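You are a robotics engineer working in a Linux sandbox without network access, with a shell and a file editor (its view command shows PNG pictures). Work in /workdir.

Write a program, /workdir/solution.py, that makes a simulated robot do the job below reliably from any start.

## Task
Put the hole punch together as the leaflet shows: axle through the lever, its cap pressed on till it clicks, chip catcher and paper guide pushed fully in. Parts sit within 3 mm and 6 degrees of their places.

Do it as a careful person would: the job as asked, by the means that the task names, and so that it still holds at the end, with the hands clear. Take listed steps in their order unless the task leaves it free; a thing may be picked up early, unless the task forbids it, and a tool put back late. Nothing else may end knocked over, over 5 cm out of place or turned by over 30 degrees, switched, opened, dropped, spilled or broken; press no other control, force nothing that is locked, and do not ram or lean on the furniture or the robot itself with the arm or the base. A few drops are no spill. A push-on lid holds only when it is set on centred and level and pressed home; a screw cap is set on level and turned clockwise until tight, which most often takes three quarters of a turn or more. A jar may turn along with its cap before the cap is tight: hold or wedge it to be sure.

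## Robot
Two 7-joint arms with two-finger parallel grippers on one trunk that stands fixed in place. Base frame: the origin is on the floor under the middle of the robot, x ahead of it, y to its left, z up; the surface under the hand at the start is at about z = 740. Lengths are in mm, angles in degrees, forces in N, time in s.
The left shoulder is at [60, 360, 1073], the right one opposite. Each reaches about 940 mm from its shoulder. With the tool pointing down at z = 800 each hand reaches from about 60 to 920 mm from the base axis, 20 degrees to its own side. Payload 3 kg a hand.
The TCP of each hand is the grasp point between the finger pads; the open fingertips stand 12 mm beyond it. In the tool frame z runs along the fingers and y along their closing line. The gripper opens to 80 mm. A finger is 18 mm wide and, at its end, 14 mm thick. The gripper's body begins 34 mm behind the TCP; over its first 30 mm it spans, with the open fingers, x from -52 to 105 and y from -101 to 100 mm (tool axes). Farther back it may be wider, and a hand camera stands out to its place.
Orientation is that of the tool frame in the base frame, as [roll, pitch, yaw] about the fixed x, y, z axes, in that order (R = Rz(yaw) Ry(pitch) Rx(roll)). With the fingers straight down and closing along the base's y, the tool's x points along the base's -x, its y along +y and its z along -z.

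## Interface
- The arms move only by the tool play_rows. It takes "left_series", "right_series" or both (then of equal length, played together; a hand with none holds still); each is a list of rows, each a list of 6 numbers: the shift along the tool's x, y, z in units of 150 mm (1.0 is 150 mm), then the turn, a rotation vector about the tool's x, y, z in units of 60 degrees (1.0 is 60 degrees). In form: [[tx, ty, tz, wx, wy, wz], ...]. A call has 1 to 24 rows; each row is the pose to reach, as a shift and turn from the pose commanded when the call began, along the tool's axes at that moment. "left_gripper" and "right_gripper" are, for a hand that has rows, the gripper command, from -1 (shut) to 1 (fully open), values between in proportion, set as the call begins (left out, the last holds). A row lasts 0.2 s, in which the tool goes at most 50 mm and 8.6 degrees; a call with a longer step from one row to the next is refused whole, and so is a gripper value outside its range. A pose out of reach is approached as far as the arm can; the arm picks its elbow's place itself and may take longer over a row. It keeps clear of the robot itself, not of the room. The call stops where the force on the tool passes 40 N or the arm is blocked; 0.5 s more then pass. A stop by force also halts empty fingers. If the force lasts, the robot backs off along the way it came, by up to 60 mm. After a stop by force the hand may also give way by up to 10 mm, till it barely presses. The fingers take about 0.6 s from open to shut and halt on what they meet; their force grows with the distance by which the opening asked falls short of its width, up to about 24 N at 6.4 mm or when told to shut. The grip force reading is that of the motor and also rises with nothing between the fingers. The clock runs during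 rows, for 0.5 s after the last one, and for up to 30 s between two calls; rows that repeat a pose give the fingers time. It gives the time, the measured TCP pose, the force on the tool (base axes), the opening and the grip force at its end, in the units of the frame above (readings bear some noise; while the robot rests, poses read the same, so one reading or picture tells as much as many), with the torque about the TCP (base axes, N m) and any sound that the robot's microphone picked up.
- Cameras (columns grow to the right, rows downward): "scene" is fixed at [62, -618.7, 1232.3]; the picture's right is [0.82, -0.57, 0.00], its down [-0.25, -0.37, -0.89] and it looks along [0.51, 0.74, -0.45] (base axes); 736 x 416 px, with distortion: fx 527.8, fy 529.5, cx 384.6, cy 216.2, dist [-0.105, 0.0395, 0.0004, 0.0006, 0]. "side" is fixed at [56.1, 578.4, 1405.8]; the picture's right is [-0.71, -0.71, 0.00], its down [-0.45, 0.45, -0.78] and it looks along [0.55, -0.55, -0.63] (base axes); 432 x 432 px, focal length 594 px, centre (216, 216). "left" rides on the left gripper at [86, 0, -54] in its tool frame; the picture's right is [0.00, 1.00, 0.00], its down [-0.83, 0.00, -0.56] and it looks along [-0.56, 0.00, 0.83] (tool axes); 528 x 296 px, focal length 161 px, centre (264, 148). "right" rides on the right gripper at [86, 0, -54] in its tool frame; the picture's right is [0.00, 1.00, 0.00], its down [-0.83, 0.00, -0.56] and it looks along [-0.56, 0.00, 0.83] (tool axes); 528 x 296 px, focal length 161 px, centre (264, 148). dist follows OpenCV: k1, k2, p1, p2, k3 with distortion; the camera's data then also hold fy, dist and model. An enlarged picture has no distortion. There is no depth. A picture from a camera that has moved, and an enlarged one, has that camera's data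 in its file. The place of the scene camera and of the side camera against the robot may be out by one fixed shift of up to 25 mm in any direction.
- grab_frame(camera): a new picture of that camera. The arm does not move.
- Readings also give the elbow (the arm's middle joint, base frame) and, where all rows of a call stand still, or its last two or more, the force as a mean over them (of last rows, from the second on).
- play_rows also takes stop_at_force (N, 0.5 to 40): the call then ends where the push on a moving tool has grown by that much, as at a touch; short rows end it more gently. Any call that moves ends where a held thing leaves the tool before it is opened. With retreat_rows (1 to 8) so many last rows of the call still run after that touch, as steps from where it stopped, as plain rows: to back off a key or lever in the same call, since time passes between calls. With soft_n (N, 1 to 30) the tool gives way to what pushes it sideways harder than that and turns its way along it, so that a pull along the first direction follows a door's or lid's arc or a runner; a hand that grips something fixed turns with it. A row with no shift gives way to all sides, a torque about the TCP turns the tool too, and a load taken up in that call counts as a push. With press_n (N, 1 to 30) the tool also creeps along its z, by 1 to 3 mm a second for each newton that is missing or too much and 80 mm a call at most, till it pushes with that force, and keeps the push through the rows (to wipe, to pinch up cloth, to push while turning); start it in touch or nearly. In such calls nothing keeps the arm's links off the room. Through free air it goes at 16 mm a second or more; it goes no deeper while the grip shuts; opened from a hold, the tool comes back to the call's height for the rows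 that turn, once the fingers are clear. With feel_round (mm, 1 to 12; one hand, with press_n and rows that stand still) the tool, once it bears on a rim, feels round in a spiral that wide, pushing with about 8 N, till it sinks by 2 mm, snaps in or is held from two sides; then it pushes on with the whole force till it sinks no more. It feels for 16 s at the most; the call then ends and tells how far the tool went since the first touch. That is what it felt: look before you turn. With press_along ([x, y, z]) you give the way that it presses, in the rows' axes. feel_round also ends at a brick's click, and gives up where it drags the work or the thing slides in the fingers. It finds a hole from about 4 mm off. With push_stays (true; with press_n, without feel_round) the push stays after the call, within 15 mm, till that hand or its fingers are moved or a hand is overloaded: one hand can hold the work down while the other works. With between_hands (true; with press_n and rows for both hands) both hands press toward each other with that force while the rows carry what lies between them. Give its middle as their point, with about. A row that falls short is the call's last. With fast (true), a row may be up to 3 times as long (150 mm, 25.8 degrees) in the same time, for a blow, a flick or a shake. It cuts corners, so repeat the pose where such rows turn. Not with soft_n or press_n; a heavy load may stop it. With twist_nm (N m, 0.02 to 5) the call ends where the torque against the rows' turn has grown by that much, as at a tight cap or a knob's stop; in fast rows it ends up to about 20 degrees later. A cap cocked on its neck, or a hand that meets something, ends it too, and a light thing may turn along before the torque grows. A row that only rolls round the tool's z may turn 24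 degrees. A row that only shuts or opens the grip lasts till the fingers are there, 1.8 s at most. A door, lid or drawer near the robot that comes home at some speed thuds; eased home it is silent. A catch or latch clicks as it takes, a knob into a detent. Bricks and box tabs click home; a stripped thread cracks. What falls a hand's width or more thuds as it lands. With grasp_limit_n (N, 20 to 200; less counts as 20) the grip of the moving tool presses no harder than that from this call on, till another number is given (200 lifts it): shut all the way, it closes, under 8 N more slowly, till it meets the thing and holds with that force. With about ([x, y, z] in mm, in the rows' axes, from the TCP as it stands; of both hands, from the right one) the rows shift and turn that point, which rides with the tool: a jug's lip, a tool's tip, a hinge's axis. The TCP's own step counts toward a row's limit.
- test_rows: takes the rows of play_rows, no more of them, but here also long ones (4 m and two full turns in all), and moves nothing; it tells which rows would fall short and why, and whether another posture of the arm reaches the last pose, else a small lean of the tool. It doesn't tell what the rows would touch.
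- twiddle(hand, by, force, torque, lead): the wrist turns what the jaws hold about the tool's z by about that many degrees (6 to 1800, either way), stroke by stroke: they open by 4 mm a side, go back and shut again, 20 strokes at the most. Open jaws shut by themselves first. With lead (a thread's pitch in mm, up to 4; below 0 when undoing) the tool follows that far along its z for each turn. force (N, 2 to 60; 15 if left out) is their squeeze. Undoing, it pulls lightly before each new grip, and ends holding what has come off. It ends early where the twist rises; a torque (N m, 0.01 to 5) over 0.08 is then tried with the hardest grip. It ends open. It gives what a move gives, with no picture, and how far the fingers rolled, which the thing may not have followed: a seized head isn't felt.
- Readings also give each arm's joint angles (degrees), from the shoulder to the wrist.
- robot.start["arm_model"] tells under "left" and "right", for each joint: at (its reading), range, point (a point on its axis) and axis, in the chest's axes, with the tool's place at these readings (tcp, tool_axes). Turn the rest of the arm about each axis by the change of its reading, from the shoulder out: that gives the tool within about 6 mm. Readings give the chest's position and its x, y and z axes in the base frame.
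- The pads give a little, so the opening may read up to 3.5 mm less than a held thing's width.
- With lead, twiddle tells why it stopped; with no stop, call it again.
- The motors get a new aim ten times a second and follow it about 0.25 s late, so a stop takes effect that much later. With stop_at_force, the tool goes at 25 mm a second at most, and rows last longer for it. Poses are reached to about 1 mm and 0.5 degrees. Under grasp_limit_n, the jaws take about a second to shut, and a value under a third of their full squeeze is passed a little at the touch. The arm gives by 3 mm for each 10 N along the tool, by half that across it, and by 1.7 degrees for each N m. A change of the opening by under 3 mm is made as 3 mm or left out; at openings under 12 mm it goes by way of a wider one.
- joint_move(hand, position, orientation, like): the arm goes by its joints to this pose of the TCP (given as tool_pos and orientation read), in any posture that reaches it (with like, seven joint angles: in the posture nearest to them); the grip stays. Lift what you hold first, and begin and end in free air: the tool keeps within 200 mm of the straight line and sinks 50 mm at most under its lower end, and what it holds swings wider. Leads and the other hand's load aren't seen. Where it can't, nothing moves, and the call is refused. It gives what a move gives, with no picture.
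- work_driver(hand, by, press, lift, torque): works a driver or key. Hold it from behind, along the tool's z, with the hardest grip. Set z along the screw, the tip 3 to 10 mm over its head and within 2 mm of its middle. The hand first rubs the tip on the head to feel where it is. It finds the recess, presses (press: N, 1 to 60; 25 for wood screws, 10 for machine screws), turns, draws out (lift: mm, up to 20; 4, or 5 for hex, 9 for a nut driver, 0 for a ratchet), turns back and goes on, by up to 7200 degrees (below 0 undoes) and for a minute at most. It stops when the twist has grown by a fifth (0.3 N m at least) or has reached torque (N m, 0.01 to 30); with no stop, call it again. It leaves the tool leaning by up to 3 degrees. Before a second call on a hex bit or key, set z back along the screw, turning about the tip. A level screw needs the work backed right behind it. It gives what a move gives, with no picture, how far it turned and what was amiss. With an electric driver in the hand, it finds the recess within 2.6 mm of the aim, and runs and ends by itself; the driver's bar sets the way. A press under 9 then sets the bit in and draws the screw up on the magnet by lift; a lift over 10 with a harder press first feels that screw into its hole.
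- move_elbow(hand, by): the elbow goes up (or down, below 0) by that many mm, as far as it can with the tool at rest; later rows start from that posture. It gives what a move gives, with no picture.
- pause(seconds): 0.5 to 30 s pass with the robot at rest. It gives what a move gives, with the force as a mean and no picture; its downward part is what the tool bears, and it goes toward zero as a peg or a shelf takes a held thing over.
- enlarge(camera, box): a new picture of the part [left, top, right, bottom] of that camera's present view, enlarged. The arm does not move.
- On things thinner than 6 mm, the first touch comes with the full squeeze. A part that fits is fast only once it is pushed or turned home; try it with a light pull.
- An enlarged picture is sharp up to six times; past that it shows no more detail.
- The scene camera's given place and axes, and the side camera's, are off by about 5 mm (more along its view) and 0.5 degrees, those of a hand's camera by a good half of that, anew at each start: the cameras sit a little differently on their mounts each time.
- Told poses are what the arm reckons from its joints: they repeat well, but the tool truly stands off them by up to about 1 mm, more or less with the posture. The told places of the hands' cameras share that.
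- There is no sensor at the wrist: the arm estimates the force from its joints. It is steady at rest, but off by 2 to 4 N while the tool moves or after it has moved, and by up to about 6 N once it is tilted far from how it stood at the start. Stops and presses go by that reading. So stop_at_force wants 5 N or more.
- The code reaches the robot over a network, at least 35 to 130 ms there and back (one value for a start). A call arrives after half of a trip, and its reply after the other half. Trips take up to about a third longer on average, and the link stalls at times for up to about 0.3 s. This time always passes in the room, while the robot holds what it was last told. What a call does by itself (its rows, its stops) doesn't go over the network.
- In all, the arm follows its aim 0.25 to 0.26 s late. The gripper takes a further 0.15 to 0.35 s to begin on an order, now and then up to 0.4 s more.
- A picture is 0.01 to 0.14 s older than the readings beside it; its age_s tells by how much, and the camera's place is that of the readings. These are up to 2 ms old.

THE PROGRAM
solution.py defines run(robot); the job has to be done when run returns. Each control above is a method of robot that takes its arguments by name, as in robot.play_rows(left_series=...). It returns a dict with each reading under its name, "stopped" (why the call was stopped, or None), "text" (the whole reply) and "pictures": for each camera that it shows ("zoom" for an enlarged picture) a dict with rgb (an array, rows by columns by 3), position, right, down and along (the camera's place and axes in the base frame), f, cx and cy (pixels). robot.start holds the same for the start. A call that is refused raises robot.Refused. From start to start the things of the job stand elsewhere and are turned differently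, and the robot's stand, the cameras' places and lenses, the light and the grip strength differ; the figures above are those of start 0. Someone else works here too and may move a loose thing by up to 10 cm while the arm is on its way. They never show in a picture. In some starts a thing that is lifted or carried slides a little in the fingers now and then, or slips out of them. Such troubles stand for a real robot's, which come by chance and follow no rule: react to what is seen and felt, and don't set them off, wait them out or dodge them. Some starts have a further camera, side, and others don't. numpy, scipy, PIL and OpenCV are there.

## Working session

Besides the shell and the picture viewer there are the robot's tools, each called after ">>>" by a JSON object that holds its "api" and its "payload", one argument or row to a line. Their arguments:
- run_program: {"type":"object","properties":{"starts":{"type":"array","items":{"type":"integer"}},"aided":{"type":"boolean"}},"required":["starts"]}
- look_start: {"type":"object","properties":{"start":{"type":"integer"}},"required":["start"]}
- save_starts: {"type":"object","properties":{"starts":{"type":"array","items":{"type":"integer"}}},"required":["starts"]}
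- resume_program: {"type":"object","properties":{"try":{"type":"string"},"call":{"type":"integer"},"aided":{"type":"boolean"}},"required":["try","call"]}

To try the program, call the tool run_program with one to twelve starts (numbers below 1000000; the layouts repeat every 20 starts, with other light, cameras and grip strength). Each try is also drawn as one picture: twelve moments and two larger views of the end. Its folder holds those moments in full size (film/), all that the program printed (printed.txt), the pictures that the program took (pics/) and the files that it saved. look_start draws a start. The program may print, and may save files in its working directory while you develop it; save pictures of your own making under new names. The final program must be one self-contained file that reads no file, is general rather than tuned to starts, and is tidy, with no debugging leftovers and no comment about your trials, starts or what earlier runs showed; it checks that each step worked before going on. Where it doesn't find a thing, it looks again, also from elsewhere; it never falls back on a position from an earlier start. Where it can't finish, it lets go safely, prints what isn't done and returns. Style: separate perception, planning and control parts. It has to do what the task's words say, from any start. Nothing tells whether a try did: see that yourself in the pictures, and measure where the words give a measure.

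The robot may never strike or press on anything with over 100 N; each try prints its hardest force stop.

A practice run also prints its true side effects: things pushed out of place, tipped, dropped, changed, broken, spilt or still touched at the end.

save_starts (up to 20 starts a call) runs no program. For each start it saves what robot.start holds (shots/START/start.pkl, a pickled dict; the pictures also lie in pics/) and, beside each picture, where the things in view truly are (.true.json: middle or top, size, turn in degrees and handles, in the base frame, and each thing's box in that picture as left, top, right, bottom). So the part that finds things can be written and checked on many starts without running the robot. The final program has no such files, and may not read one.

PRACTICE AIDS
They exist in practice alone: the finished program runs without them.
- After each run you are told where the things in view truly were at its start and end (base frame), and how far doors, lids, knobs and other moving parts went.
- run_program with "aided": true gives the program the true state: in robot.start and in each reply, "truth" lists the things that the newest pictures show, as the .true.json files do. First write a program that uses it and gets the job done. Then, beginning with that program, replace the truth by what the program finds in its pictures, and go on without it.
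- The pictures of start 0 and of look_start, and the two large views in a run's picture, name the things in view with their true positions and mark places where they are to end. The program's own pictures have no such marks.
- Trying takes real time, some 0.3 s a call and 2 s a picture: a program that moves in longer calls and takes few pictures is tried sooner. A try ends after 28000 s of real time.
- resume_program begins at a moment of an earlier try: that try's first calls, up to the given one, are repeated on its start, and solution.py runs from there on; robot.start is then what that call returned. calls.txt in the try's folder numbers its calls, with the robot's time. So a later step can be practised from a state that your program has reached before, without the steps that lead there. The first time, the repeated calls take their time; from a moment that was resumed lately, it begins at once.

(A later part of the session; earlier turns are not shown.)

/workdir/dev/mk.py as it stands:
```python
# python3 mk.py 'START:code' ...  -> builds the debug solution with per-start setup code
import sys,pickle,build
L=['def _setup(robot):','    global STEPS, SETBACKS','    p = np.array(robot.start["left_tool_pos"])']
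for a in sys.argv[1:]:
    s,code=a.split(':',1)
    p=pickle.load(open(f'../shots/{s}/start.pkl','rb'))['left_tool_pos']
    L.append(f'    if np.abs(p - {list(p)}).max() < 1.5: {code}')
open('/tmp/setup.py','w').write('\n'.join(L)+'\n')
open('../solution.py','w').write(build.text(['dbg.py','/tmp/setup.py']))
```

```bash
cd /workdir/dev; export OMP_NUM_THREADS=1 OPENBLAS_NUM_THREADS=1; cat mock.py | head -70; python3 mk.py; timeout 500 python3 mock.py 22 2>&1 | tail -15
```

```text
# dry run of control flow with an ideal robot and no perception: python3 mock.py SCENE [failat..]
import sys,os,build,pickle
D='/tmp/mock'+sys.argv[1];os.makedirs(D,exist_ok=True)
S=int(sys.argv[1]);FAIL=list(map(int,sys.argv[2:]))
SC=pickle.load(open(f'scene{S}.pkl','rb'));ST=pickle.load(open(f'../shots/{S%20}/start.pkl','rb'))
src=build.text(['dbg.py']);os.chdir(D);open(D+'/sol.py','w').write(src);exec(compile(src,D+'/sol.py','exec'))
_draw=lambda *a:None;_keep=lambda *a,**k:None
class R:
    class Refused(Exception): pass
    def __init__(s):
        s.start=ST;s.st=dict(ST);s.k={h:Kinematics(ST,h) for h in('left','right')};s.n=0
    def T(s,h): return pose(s.st[h+'_tool_pos'],Rotation.from_euler('xyz',s.st[h+'_orientation'],degrees=True).as_matrix())
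    def set(s,h,T):
        a,ok=s.k[h].solve(T[None],np.array(s.st[h+'_joint angles']),12)
        s.st[h+'_joint angles']=a[0];s.st[h+'_tool_pos']=T[:3,3];s.st[h+'_orientation']=Rotation.from_matrix(T[:3,:3]).as_euler('xyz',degrees=True)
    def play_rows(s,**k):
        s.n+=1
        for h in('left','right'):
            if h+'_series' in k:
                T=s.T(h);rows=np.array(k[h+'_series'])*np.repeat([150,60],3);P=[T]+[T@nudge(r) for r in rows]
                for a,b in zip(P,P[1:]):
                    d,g=gap(a,b)
                    if d>50 or g>8.6: raise s.Refused('step %.1f %.1f'%(d,g))
                for p in P[1::3]+P[-1:]: s.set(h,p)
                if h+'_gripper' in k: s.st[h+'_gripper_width']=(k[h+'_gripper']+1)*40 or W[0]
        return dict(s.st,stopped='mock' if s.n in FAIL else None,text='')
    def move_elbow(s,**k): return dict(s.st,stopped=None,text='')
    def joint_move(s,hand,like,**k): s.st[hand+'_joint angles']=like;return dict(s.st,stopped=None,text='')
    def enlarge(s,camera,box):
        z=528/(box[2]-box[0]);return dict(pictures=dict(zoom=dict(rgb=np.random.randint(90,110,(296,528,3)),f=161*z,cx=(264-box[0])*z,cy=(148-box[1])*z)))
W=[0]
def survey(c):
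    sc=c.scene
    if sc.board is None:
        sc.frame,sc.board,sc.leaflet,sc.clutter,th=SC;sc.things=[Thing(*t) for t in th]
        for a in c.arms: c.follow(a,between(a.tool,hand_pose(sc.board[:3,3]+(-20,a.side*170,380),0,-21)))
Cell.survey=survey
def recognise(scene,thing,views): thing.share=.5;_LAST.update(raw=views);return thing
Body.search=lambda *a:0
Body.choose=lambda b,v,p,bl,w:setattr(b,'pose',p[np.argmax(w)])
Body.support=lambda *a:(50,100)
right_way_round=lambda v,p,e:p
Body.has_slid=lambda *a:False
def refine(v,*a): _LAST.update(raw=v);return v
_pick=Assembly.pick
def pick(c,t,p):
    W[0]=p.width-1;_pick(c,t,p);W[0]=0
Assembly.pick=pick
run(R())
print(''.join(l[:170].rstrip()+'\n' for l in open('trace.txt') if not any(k in l for k in('face','inspect','measure','shut','examine','  call','left_','right_','chest'))))
               ~~~~~~~~~~~~^^
  File "/tmp/mock22/sol.py", line 2545, in g
    r = f(*a, **k)
  File "/tmp/mock22/sol.py", line 2319, in line_up
    ~~~~~~~~~~~~^^^^^^^^^^^^
  File "/tmp/mock22/sol.py", line 2545, in g
    r = f(*a, **k)
    for load.pose, load.spreads in grip_guesses(thing.kind, load, expected, views, slip, not again):
                                   ~~~~~~~~~~~~^^^^^^^^^^^^^^^^^^^^^^^^^^^^^^^^^^^^^^^^^^^^^^^^^^^^
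  File "/tmp/mock22/sol.py", line 1202, in grip_guesses
    for place, _ in found[:1 if kind in SMALL else 3]:
                    ~~~~~^^^^^^^^^^^^^^^^^^^^^^^^^^^^
TypeError: 'int' object is not subscriptable
```

```bash
cd /workdir/dev; cat mock.py; wc -l src/*.py
```

```text
# dry run of control flow with an ideal robot and no perception: python3 mock.py SCENE [failat..]
import sys,os,build,pickle
D='/tmp/mock'+sys.argv[1];os.makedirs(D,exist_ok=True)
S=int(sys.argv[1]);FAIL=list(map(int,sys.argv[2:]))
SC=pickle.load(open(f'scene{S}.pkl','rb'));ST=pickle.load(open(f'../shots/{S%20}/start.pkl','rb'))
src=build.text(['dbg.py']);os.chdir(D);open(D+'/sol.py','w').write(src);exec(compile(src,D+'/sol.py','exec'))
_draw=lambda *a:None;_keep=lambda *a,**k:None
class R:
    class Refused(Exception): pass
    def __init__(s):
        s.start=ST;s.st=dict(ST);s.k={h:Kinematics(ST,h) for h in('left','right')};s.n=0
    def T(s,h): return pose(s.st[h+'_tool_pos'],Rotation.from_euler('xyz',s.st[h+'_orientation'],degrees=True).as_matrix())
    def set(s,h,T):
        a,ok=s.k[h].solve(T[None],np.array(s.st[h+'_joint angles']),12)
        s.st[h+'_joint angles']=a[0];s.st[h+'_tool_pos']=T[:3,3];s.st[h+'_orientation']=Rotation.from_matrix(T[:3,:3]).as_euler('xyz',degrees=True)
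    def play_rows(s,**k):
        s.n+=1
        for h in('left','right'):
            if h+'_series' in k:
                T=s.T(h);rows=np.array(k[h+'_series'])*np.repeat([150,60],3);P=[T]+[T@nudge(r) for r in rows]
                for a,b in zip(P,P[1:]):
                    d,g=gap(a,b)
                    if d>50 or g>8.6: raise s.Refused('step %.1f %.1f'%(d,g))
                for p in P[1::3]+P[-1:]: s.set(h,p)
                if h+'_gripper' in k: s.st[h+'_gripper_width']=(k[h+'_gripper']+1)*40 or W[0]
        return dict(s.st,stopped='mock' if s.n in FAIL else None,text='')
    def move_elbow(s,**k): return dict(s.st,stopped=None,text='')
    def joint_move(s,hand,like,**k): s.st[hand+'_joint angles']=like;return dict(s.st,stopped=None,text='')
    def enlarge(s,camera,box):
        z=528/(box[2]-box[0]);return dict(pictures=dict(zoom=dict(rgb=np.random.randint(90,110,(296,528,3)),f=161*z,cx=(264-box[0])*z,cy=(148-box[1])*z)))
W=[0]
def survey(c):
    sc=c.scene
    if sc.board is None:
        sc.frame,sc.board,sc.leaflet,sc.clutter,th=SC;sc.things=[Thing(*t) for t in th]
        for a in c.arms: c.follow(a,between(a.tool,hand_pose(sc.board[:3,3]+(-20,a.side*170,380),0,-21)))
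Cell.survey=survey
def recognise(scene,thing,views): thing.share=.5;_LAST.update(raw=views);return thing
Body.search=lambda *a:0
Body.choose=lambda b,v,p,bl,w:setattr(b,'pose',p[np.argmax(w)])
Body.support=lambda *a:(50,100)
right_way_round=lambda v,p,e:p
Body.has_slid=lambda *a:False
def refine(v,*a): _LAST.update(raw=v);return v
_pick=Assembly.pick
def pick(c,t,p):
    W[0]=p.width-1;_pick(c,t,p);W[0]=0
Assembly.pick=pick
run(R())
print(''.join(l[:170].rstrip()+'\n' for l in open('trace.txt') if not any(k in l for k in('face','inspect','measure','shut','examine','  call','left_','right_','chest'))))
   107 src/00_geometry.py
   150 src/10_shapes.py
   170 src/12_parts.py
   385 src/20_edges.py
    58 src/21_camera.py
   123 src/22_scene.py
   332 src/24_search.py
    85 src/30_kinematics.py
    85 src/32_clearance.py
   247 src/34_grasps.py
    95 src/36_routes.py
   155 src/40_arm.py
   173 src/50_cell.py
   364 src/60_job.py
  2529 total
```

```bash
cd /workdir/dev; cat src/60_job.py src/50_cell.py
```

```text
# ======================================================================================================================
# The job
# ======================================================================================================================

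STEPS = ("spring", "pin", "lever", "axle", "cap", "catcher", "guide")
ON_BOARD, SLIDING = (3, 3, 1.2, 0.15, 0.15, 1), (0.6, 0.6, 0.4, 0.05, 0.05, 0.3)
GIVE = 0.55
HOME = 1.8
SETBACKS = 14


class Assembly(Cell):
    """Picks the parts up and fits them. `frame` is the frame as the last close pictures showed it."""

    def __init__(self, robot):
        super().__init__(robot)
        self.frame = self.carried = self.last_sight = self.watcher = None
        self.last_seen, self.sightings = np.zeros(3), []

    # ---- Taking and leaving

    def pick(self, thing, plan):
        """Grips a part and lifts it, unless a last look shows it to lie the other way round."""
        arm, scene = plan.arm, self.scene
        self.park(arm.other)
        target = plan.origin @ plan.grasp
        up = unit(Z - target[:3, 1] * target[2, 1])
        arm.jaws(plan.width + SLACK + 1)
        self.travel(arm, shifted(target, 35 * up))
        view = self.picture(arm, cube(apply(thing.pose, thing.shape.corners), 6))
        body = Body(thing.shape, plan.origin, (1.5, 1.5, 0.05, 0.2, 0.2, 2))
        if body.outline(view).lengths.sum() > 30:
            body.search([view], (5, 5, 0, 0, 0, 0), np.ones(6), 1, 0.2)
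            if body.share(refine([view], [body], (1.5, 1, 0.7), view.station)) < 0.12:
                raise Setback(f"the {thing.kind} is no longer there")
        thing.pose = right_way_round([view], body.pose, body.pose) if thing.kind == "cap" else body.pose
        if thing.pose is not body.pose:
            return
        target = body.pose @ plan.grasp
        arm.line(shifted(target, 20 * up))
        stopped = arm.reach(target, 5, stop_at_force=8)
        if gap(arm.tool, target)[0] > 2.5:
            if stopped:
                tips = fingers_shape(round(arm.opening)).skin(1.5)
                scene.bumps = np.vstack([scene.bumps, apply(arm.tool, tips[tips[:, 2] > 11])])
            else:
                arm.shunned.append(target)
            raise Setback(f"the fingers do not get down to the {thing.kind}")
        grip = inverse(shifted(target, (arm.tool - target)[:3, 3])) @ body.pose
        grip[1, 3] = inverse(plan.grasp)[1, 3]
        arm.jaws(0)
        if not plan.narrowest < arm.opening < plan.width + 2:
            arm.jaws(plan.width + SLACK)
            raise Setback(f"the {thing.kind} is not gripped")
        scene.things.remove(thing)
        scene.forgive()
        arm.load, self.carried = Body(thing.shape, grip, IN_HAND, arm.hand), (thing, plan)
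        self.last_sight, self.sightings = self.picture(arm, cube(apply(arm.tool @ grip, thing.shape.corners), 15)), []
        if arm.shift(30 * Z, 8):
            raise Setback(f"the {thing.kind} did not come up")

    def let_go(self):
        thing, plan = self.carried
        arm = plan.arm
        thing.pose = arm.tool @ arm.load.pose
        self.scene.things.append(thing)
        self.carried = arm.load = arm.way_out = None
        arm.jaws(plan.width + SLACK - 2)
        arm.shift(40 * Z, 10)

    def put_down(self, target):
        arm = self.carried[1].arm
        self.travel(arm, shifted(target, 20 * Z))
        arm.line(shifted(target, 0.3 * Z), 3, stop_at_force=6)
        self.let_go()

    # ---- Fitting

    def track_frame(self, views, trusted, again=False):
        """Fits the frame to close pictures, and returns them with their cameras corrected."""
        self.frame = Body(SHAPES["frame"], *((self.frame.pose, SLIDING) if again else (self.scene.frame, ON_BOARD)))
        self.frame.search(views, (14, 14, 0, 0, 0, 4.5), np.full(6, 1.5), 1.5, 0.5 if again else 0.05)
        views = refine(views if again else register(views, self.frame, trusted), [self.frame], (3, 2, 1.2), trusted)
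        if self.frame.share(views) < 0.22:
            raise Setback("the frame is not where it was")
        before = [place for _, place in self.scene.solids()]
        self.scene.move_frame(self.frame.pose)
        for view in views:
            view.blockers = [item for item in view.blockers if not any(item[1] is old for old in before)] + self.scene.solids()
        return views

    def measure(self, arm, views, again=False):
        """Fits the frame and the part in the hand to pictures of both, of which the first is that hand's own.

        When it is done again, the other hand has not moved since, and its camera's pose is known from the last time.
        """
        for view in views:
            if again and view.station is not arm.station:
                view.camera = self.watcher
        views = self.track_frame(views, arm.station, again)
        (thing, plan), load, expected, fits = self.carried, arm.load, arm.load.pose, []
        slid = load.has_slid(self.last_sight, views[0])
        earlier, frame = [] if slid else self.sightings, self.frame.pose
        for slip in (0.02 if again else 0.4, 1, 2.5)[:2 + slid]:
            for load.pose, load.spreads in grip_guesses(thing.kind, load, expected, views, slip, not again):
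                self.frame.pose = frame
                corrected = refine(views, [self.frame, load], (2, 1.5, 1, 0.7, 0.5), arm.station)
                borne_out, length = load.support(corrected)
                merit = (borne_out + 0.35 * length * load.share(earlier)) / (1 + 0.1 * slip)
                merit -= (slip >= 1) * (20 if again or not slid else 3)
                fits.append((merit, borne_out / length, load.pose, self.frame.pose, corrected))
        _, share, load.pose, self.frame.pose, views = max(fits, key=lambda fit: fit[0])
        self.last_sight, self.watcher = views[0], views[-1].camera
        self.sightings = earlier if again and not slid else views
        if slid and share < 0.13 and not again:
            load.pose = expected
            raise Setback(f"the {thing.kind} is not in the hand as it should be")
        if slid and pad_insets(apply(load.pose, plan.contact)).max() < 1.5:
            raise Setback(f"the {thing.kind} is about to slip out of the fingers")

    def tool_on(self, place, like=None):
        """The tool pose that holds the carried part at a pose on the frame."""
        thing, plan = self.carried
        return tool_for(thing.kind, plan.arm.load.pose, self.frame.pose @ place, plan.arm.tool if like is None else like)

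    def tool_at(self, distance, like=None):
        """The tool pose that holds the carried part at a distance from home."""
        return self.tool_on(self.carried[1].seat.before(distance), like)

    def line_up(self):
        """Takes the carried part through the stages of its seat with both cameras on it; tells whether it went in."""
        thing, plan = self.carried
        arm, helper, seat = plan.arm, plan.arm.other, plan.seat
        self.frame = Body(SHAPES["frame"], self.scene.frame, ON_BOARD)
        focus = apply(self.frame.pose, seat.mouth(helper.side))

        def pictures(camera):
            held = apply(arm.tool @ arm.load.pose, thing.shape.corners)
            if thing.kind in ("spring", "pin"):
                zones = [np.vstack([held, cube(focus, 32)])]
            elif camera is arm:
                zones = [np.vstack([held, cube(focus, 50)])]
            else:
                zones = [np.vstack([held, cube([focus, apply(self.frame.pose, 30 * Z)], 45)]), cube(focus, 28)]
            return [self.picture(camera, zone) for zone in zones]

        self.travel(arm, self.tool_at(seat.stages[0], plan.goal @ plan.grasp))
        views = pictures(arm)
        subjects = [(self.frame.shape, self.frame.pose, 35), (thing.shape, arm.tool @ arm.load.pose, 65)]
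        for _ in self.tour(helper, focus, subjects, 190, [views[0].camera[:3, 3]], self.frame.pose[:3, :3] @ seat.way):
            views += pictures(helper)
        self.measure(arm, views)
        last = self.tool_at(plan.short)
        if gap(arm.load.pose, inverse(plan.grasp))[1] > 8 and np.isinf(Terrain(self.scene).hand_costs(last, plan.width + 6)[0]):
            raise Setback(f"the {thing.kind} has slid in the fingers")
        arm.way_out = self.tool_at(seat.stages[0])
        for stage, nearer in zip(seat.stages, seat.stages[1:]):
            arm.reach(self.tool_at(stage))
            for place in seat.path(stage, nearer):
                if arm.reach(self.tool_on(place), 4, stop_at_force=8) and gap(arm.tool, self.tool_at(nearer))[0] > 2:
                    return False
            self.measure(arm, pictures(arm) + pictures(helper), again=True)
            if seat.offsets(inverse(self.frame.pose) @ arm.tool @ arm.load.pose)[0] > nearer + 3:
                return False
        return True

    def insert(self):
        """Takes the carried part to its seat and lets it go there."""
        thing, plan = self.carried
        arm, seat = plan.arm, plan.seat
        if not any(self.line_up() for _ in range(3)):
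            raise Setback(f"the {thing.kind} does not go in")
        if seat.brace:
            arm.reach(self.tool_at(seat.stages[-1]))
            self.brace(arm.other, seat, self.tool_at(plan.short))
            if plan.short:
                arm.line(self.tool_at(plan.short), 5, stop_at_force=15)
            else:
                thing.clicked = self.push(arm, self.tool_at(0), seat)
        self.let_go()
        thing.seat, thing.short = seat, max(seat.offsets(inverse(self.frame.pose) @ thing.pose)[0], 0)
        self.scene.move_frame(self.frame.pose)

    def touch(self, arm, point, direction, opening, short, without=(), other_goal=None):
        """Brings the fingertips to a distance from where they would bear on an upright face, and returns that pose."""
        other = arm.other
        goals = np.array([other.tool, other.tool if other_goal is None else other_goal])
        other_balls = other.kinematics.balls(other.kinematics.solve(goals, other.angles)[0])
        target = plan_touch(arm, Terrain(self.scene, without), point, direction, opening, other_balls)
        if target is None:
            raise Setback("there is no room for the fingers")
        arm.withdraw()
        arm.jaws(opening)
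        self.travel(arm, shifted(target, -(short + 10) * direction))
        arm.way_out = arm.tool
        arm.reach(shifted(target, -short * direction), 3, stop_at_force=8)
        return target

    def brace(self, arm, seat, other_goal=None):
        point, opening = seat.brace
        against = -self.frame.pose[:3, :3] @ seat.way
        self.touch(arm, apply(self.frame.pose, point), against, opening, 0.5, other_goal=other_goal)

    def push(self, arm, home, seat):
        """Pushes toward the tool pose at which a part is home, and on against the other hand; tells whether it clicked."""
        way = self.frame.pose[:3, :3] @ seat.way
        arm.line(shifted(home, -6 * way), 8, stop_at_force=17)
        clicked, give = arm.clicked(), GIVE * seat.force * way
        return arm.press((home - arm.tool)[:3, 3] + give, -give, seat.force) or clicked

    def press_home(self, thing):
        """Pushes a part that sticks out of the frame with the fingertips, while the other hand holds against it."""
        seat = thing.seat
        arm = next(arm for arm in self.arms if arm.hand in seat.hands)
        end = apply(self.frame.pose @ seat.pose, GRIPS[thing.kind][0][0][:3, 3] * (0, 1, 1) + thing.shape.corners[:, 0].max() * X)
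        self.park(arm)
        self.brace(arm.other, seat)
        home = self.touch(arm, end, self.frame.pose[:3, :3] @ seat.way, 0, max(thing.short, 0) + 3, [thing])
        thing.clicked = self.push(arm, home, seat) or thing.clicked
        thing.short = 0.0
        for hand in (arm, arm.other):
            hand.withdraw()

    def examine(self, thing, least_share=0.22, looks=2):
        """Looks whether a fitted part is on its seat and how far from home; if it is not, it counts as loose."""
        scene, seat, eyes = self.scene, thing.seat, []
        depths = np.arange(-1, 2) if thing.kind == "spring" else np.arange(-6, max(seat.stages[:3][-1], thing.short + 10))
        for _ in range(looks):
            end = apply(thing.pose, GRIPS[thing.kind][0][0][:3, 3])
            arm = self.nearer_arm(end)
            mouth = apply(scene.frame, seat.mouth(arm.side))
            subjects = [(thing.shape, thing.pose, 50), (SHAPES["frame"], scene.frame, 50)]
            zone = np.vstack([cube(mouth, 40), cube(end, 25)])
            views = self.two_views(arm, (mouth + end) / 2, subjects, zone, 190, eyes)
            views = self.track_frame(views, views[0].station)
            body = Body(thing.shape, self.frame.pose @ seat.pose, (1, 1, 1, 1.5, 1.5, 1.5))
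            body.choose(views, np.array([self.frame.pose @ seat.before(depth) for depth in depths]), 1.2,
                        np.exp(-0.2 * np.minimum(np.abs(depths - thing.short) / 5, 1)))
            thing.share = body.share(refine(views, [body], (2, 1.5, 1, 0.7), views[0].station))
            short, aside = seat.offsets(inverse(self.frame.pose) @ body.pose)
            if thing.share > least_share and aside < 3 and (seat.brace or thing.kind == "spring" or abs(short) < 2.8):
                thing.short = short if seat.brace else 0.0
                thing.pose = self.frame.pose @ seat.before(thing.short)
                return
            eyes = [view.camera[:3, 3] for view in views]
        thing.seat, thing.pose = None, body.pose
        raise Setback(f"the {thing.kind} is not on its seat")

    def secure(self, thing):
        """Checks a fitted part, and presses it home if it is to be pushed and is not."""
        self.examine(thing)
        for presses in range(3):
            silent = thing.kind == "cap" and not thing.clicked and not presses
            if not thing.seat.brace or (thing.short < HOME and not silent):
                return
            self.press_home(thing)
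            self.examine(thing)
        if thing.short >= HOME:
            raise Setback(f"the {thing.kind} does not go home")

    def fell_into_place(self, kind):
        """Looks whether a part that was lost sits on a free seat."""
        for seat in self.scene.free_seats(kind):
            thing = Thing(kind, self.scene.frame @ seat.pose)
            thing.seat = seat
            self.scene.things.append(thing)
            try:
                self.examine(thing, 0.3, 1)
            except Setback:
                self.scene.things.remove(thing)
            else:
                self.secure(thing)
                return True
        return False

    def locate(self, kind):
        """A loose part of this kind, seen from close by, or None if it turns out to be on its seat."""
        thing = self.confirm(kind)
        if thing is None:
            self.survey()
            thing = self.confirm(kind)
        if thing is None and self.fell_into_place(kind):
            return None
        for spot in hiding_places(self.scene, self.last_seen):
            if thing is None:
                self.search_at(spot, kind)
                thing = self.confirm(kind)
        if thing is None:
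            self.scene.forgive()
            raise Setback(f"no {kind} is to be found")
        return thing

    def fit(self, kind):
        """Takes a part one leg of its way: to its seat, or to a place where it can be gripped better."""
        thing = self.locate(kind)
        if thing is None:
            return
        self.last_seen = thing.middle
        plan = plan_transfer(self.scene, self.arms, thing, self.scene.free_seats(kind))
        if plan is None:
            self.scene.dismiss(thing)
            raise Setback(f"the {kind} cannot be gripped")
        self.pick(thing, plan)
        if self.carried and plan.seat:
            self.insert()
            self.secure(thing)
        elif self.carried:
            self.put_down(plan_rest(self.scene, plan.arm, kind) if plan.goal is None else plan.goal @ plan.grasp)

    # ---- The whole job

    def clear_hands(self):
        """Puts down what is carried and takes both hands away."""
        if self.carried:
            thing, plan = self.carried
            if plan.arm.opening < plan.narrowest:
                self.carried = plan.arm.load = None
                self.last_seen = plan.arm.tool[:3, 3]
            plan.arm.withdraw()
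            self.park(plan.arm.other)
            if self.carried:
                self.put_down(plan_rest(self.scene, plan.arm, thing.kind))
        for arm in sorted(self.arms, key=lambda arm: -arm.tool[2, 3]):
            self.park(arm)

    def missing(self):
        return [kind for kind in STEPS for _ in range(KIT[kind] - len(self.scene.fitted(kind)))]

    def work(self):
        """Takes stock, checks the parts that nothing holds in yet, and fits the rest."""
        if self.scene.board is not None:
            self.clear_hands()
        self.survey()
        step = STEPS.index((self.missing() or STEPS[-1:])[0])
        for kind in STEPS[max(step - 1, 0):step + 1]:
            for thing in self.scene.fitted(kind):
                self.secure(thing)
        for _ in range(3 * len(self.missing())):
            if self.missing():
                self.fit(self.missing()[0])
        self.clear_hands()

    def give_up(self):
        """Lets go of everything as safely as can be, and tells what is left to do."""
        for _ in range(3 * (self.scene.board is not None)):
            with contextlib.suppress(Setback):
                self.clear_hands()
        short = [thing.kind for thing in self.scene.things if thing.seat and thing.seat.brace and thing.short >= HOME]
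        print("Not done:", ", ".join(short + self.missing()) or "the last check")


def run(robot):
    assembly = Assembly(robot)
    for _ in range(SETBACKS):
        try:
            assembly.work()
        except Setback as setback:
            print(f"Setback: {setback}.")
        else:
            if not assembly.missing():
                return
    assembly.give_up()


# ======================================================================================================================
# Control: both arms at the table
# ======================================================================================================================

def cube(centres, half):
    """The corners of a box round each of the points."""
    return (np.reshape(centres, (-1, 1, 3)) + half * np.array(list(itertools.product((-1, 1), repeat=3)))).reshape(-1, 3)


class Cell:
    """The two arms and what is known of the table; moves among the things and looks at them."""

    def __init__(self, robot):
        self.arms = left, right = Arm(robot, "left"), Arm(robot, "right")
        left.other, right.other = right, left
        self.scene = Scene()

    def travel(self, arm, target, terrain=None, tolerance=3):
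        """Takes a hand to a pose, over whatever is in the way; failing that, from a fresh start at its home."""
        terrain = terrain or Terrain(self.scene)
        arm.withdraw()
        for attempt in range(2):
            if attempt:
                self.park(arm, terrain)
            poses = plan_route(arm, terrain, target)
            if poses:
                self.follow(arm, poses)
                if max(gap(arm.tool, target)) < tolerance:
                    return
        arm.shunned.append(target)
        raise Setback("the arm does not get there")

    @staticmethod
    def follow(arm, poses, **options):
        arm.station = object()
        stopped = arm.play(poses + poses[-1:] * 2, **options)
        if stopped:
            raise Setback(f"a move was stopped: {stopped}")
        arm.raise_elbow()

    def park(self, arm, terrain=None, yielding=False):
        """Takes a hand home; the other one makes way first if it must and is free to."""
        arm.withdraw()
        for attempt in range(4):
            if gap(arm.tool, arm.home)[0] < 10:
                break
            terrain, other = terrain or Terrain(self.scene), arm.other
            poses = plan_route(arm, terrain, arm.home)
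            if poses is None and not (yielding or other.load or other.way_out is not None):
                self.park(other, terrain, True)
                poses = plan_route(arm, terrain, arm.home)
            if poses and attempt < 2:
                self.follow(arm, poses)
            else:
                poses = attempt < 2 and plan_route(arm, terrain, arm.home, 5)
                if not poses:
                    arm.shift(max(950 - arm.tool[2, 3], 0) * Z, stop_at_force=12)
                self.follow(arm, poses or joint_route(arm, arm.parked, arm.home), stop_at_force=12)
        if gap(arm.tool, arm.home)[0] > 100:
            raise Setback("the arm does not get home")
        if np.abs(arm.angles - arm.parked).max() > 40:
            arm.straighten()

    def nearer_arm(self, point):
        """The arm on the point's side, with the other one out of its way."""
        arm = self.arms[0 if point[1] > 0.6 * self.scene.board[1, 3] else 1]
        self.park(arm.other)
        return arm

    def picture(self, arm, points):
        return arm.view(arm.enlargement(*arm.framing(points)), self.scene.solids())

    def viewpoints(self, arm, terrain, focus, subjects, distance, eyes=(), way=np.zeros(3)):
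        """Tool poses from which a camera sees the subjects well, at the distance or farther off; the best first."""
        other = arm.other
        _, joints, _ = other.kinematics.forward(other.angles[None])
        forearm = Shape()
        forearm.round(joints[0, 3], joints[0, 4], 65, edges=False)
        blockers = self.scene.solids() + other.solids() + [(SHAPES["camera"], other.tool), (forearm.finish(), np.eye(4))]
        tools = plan_views(arm, terrain, focus, subjects, blockers, eyes, way, distance + np.array([0, 55, 120]))
        if not len(tools):
            raise Setback("there is no place to look from")
        return tools

    def face(self, arm, terrain, tools):
        """Takes a hand near enough to the first of the viewpoints that it can get to."""
        arm.withdraw()
        for tool in tools[:6]:
            poses = plan_route(arm, terrain, tool)
            if poses:
                self.follow(arm, poses)
                distance, angle = gap(arm.tool, tool)
                if distance < 40 and angle < 20:
                    return
                self.park(arm, terrain)
        self.travel(arm, tools[0], terrain, 40)

    def tour(self, arm, focus, subjects, distance, eyes=(), way=np.zeros(3)):
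        """Stops at two viewpoints on different sides of the subjects, the better one last."""
        terrain = Terrain(self.scene)
        best = self.viewpoints(arm, terrain, focus, subjects, distance, eyes, way)
        second = self.viewpoints(arm, terrain, focus, subjects, distance, [*eyes, apply(best[0], MOUNT[:3, 3])], way)
        for tools in (second, best):
            self.face(arm, terrain, tools)
            yield

    def two_views(self, arm, focus, subjects, zone, distance, eyes=()):
        return [self.picture(arm, zone) for _ in self.tour(arm, focus, subjects, distance, eyes)][::-1]

    def get_bearings(self):
        """Calibrates the cameras and finds the frame roughly."""
        for arm in self.arms:
            arm.shift(max(1100 - arm.tool[2, 3], 0) * Z)
            self.follow(arm, between(arm.tool, hand_pose((560, arm.side * 260, 1130), 0, -21)))
            arm.calibrate()
        for x in (560, 400, 700):
            for arm in self.arms:
                self.follow(arm, between(arm.tool, hand_pose((x, arm.side * 260, 1130), 0, -21)))
            spot = blue_spot([arm.wide_view() for arm in self.arms], TABLE_HEIGHT + BOARD_THICKNESS)
            if spot is not None:
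                return spot
        raise Setback("the frame is not to be seen")

    def survey(self):
        """Finds the frame and all loose parts from above, and the first time also what stands about them."""
        scene, first = self.scene, self.scene.board is None
        centre = self.get_bearings() - 50 * X if first else scene.board[:3, 3] - 20 * X
        for arm in sorted(self.arms, key=lambda arm: arm.side * (arm.tool[1, 3] - centre[1])):
            target = hand_pose(centre + (0, arm.side * 170, 380), 0, -21)
            if first:
                self.follow(arm, between(arm.tool, target))
            else:
                self.travel(arm, target, tolerance=20)
            arm.jaws(80)
        wides = [arm.wide_view() for arm in self.arms]
        views = [arm.view(arm.mosaic((37, 100, 163))) for arm in self.arms]
        frame = find_frame(scene, views, blue_spot(wides, centre[2]))
        if frame is None:
            raise Setback("the frame is not to be seen")
        if first:
            scene.board = find_board(views, frame)
            scene.leaflet, scene.clutter = find_leaflet(scene, wides), find_clutter(scene, wides)
        scene.move_frame(frame)
        find_parts(scene, views)

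    def search_at(self, spot, kind):
        """Looks for a kind of part round a spot, from close by."""
        arm, terrain = self.nearer_arm(spot), Terrain(self.scene)
        try:
            self.face(arm, terrain, self.viewpoints(arm, terrain, spot, [(SHAPES["patch"], pose(spot), np.inf)], 250))
        except Setback:
            return
        view = arm.view(arm.mosaic((94, 157)), self.scene.solids())
        add_parts(self.scene, kind, [top_view(self.scene, view, spot - 150, spot + 150, spot[2] + 6)], 0.25)

    def inspect(self, thing):
        """Looks at a loose part from two sides; tells whether it is there, and corrects its pose."""
        zone = cube(apply(thing.pose, thing.shape.corners), 10)
        subjects = [(thing.shape, thing.pose, np.inf)]
        views = self.two_views(self.nearer_arm(thing.middle), thing.middle, subjects, zone, 155 + thing.shape.extent)
        found = recognise(self.scene, thing, views)
        thing.pose, thing.share = self.scene.snap(thing.kind, found.pose), found.share
        return found.share > (0.16 if thing.kind == "cap" else 0.25) and self.scene.has_room_for(thing)

    def confirm(self, kind):
        """A loose part of this kind that a close look bears out, if there is one."""
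        for thing in self.scene.loose(kind):
            if self.inspect(thing):
                return thing
            self.scene.dismiss(thing)
        return None
```

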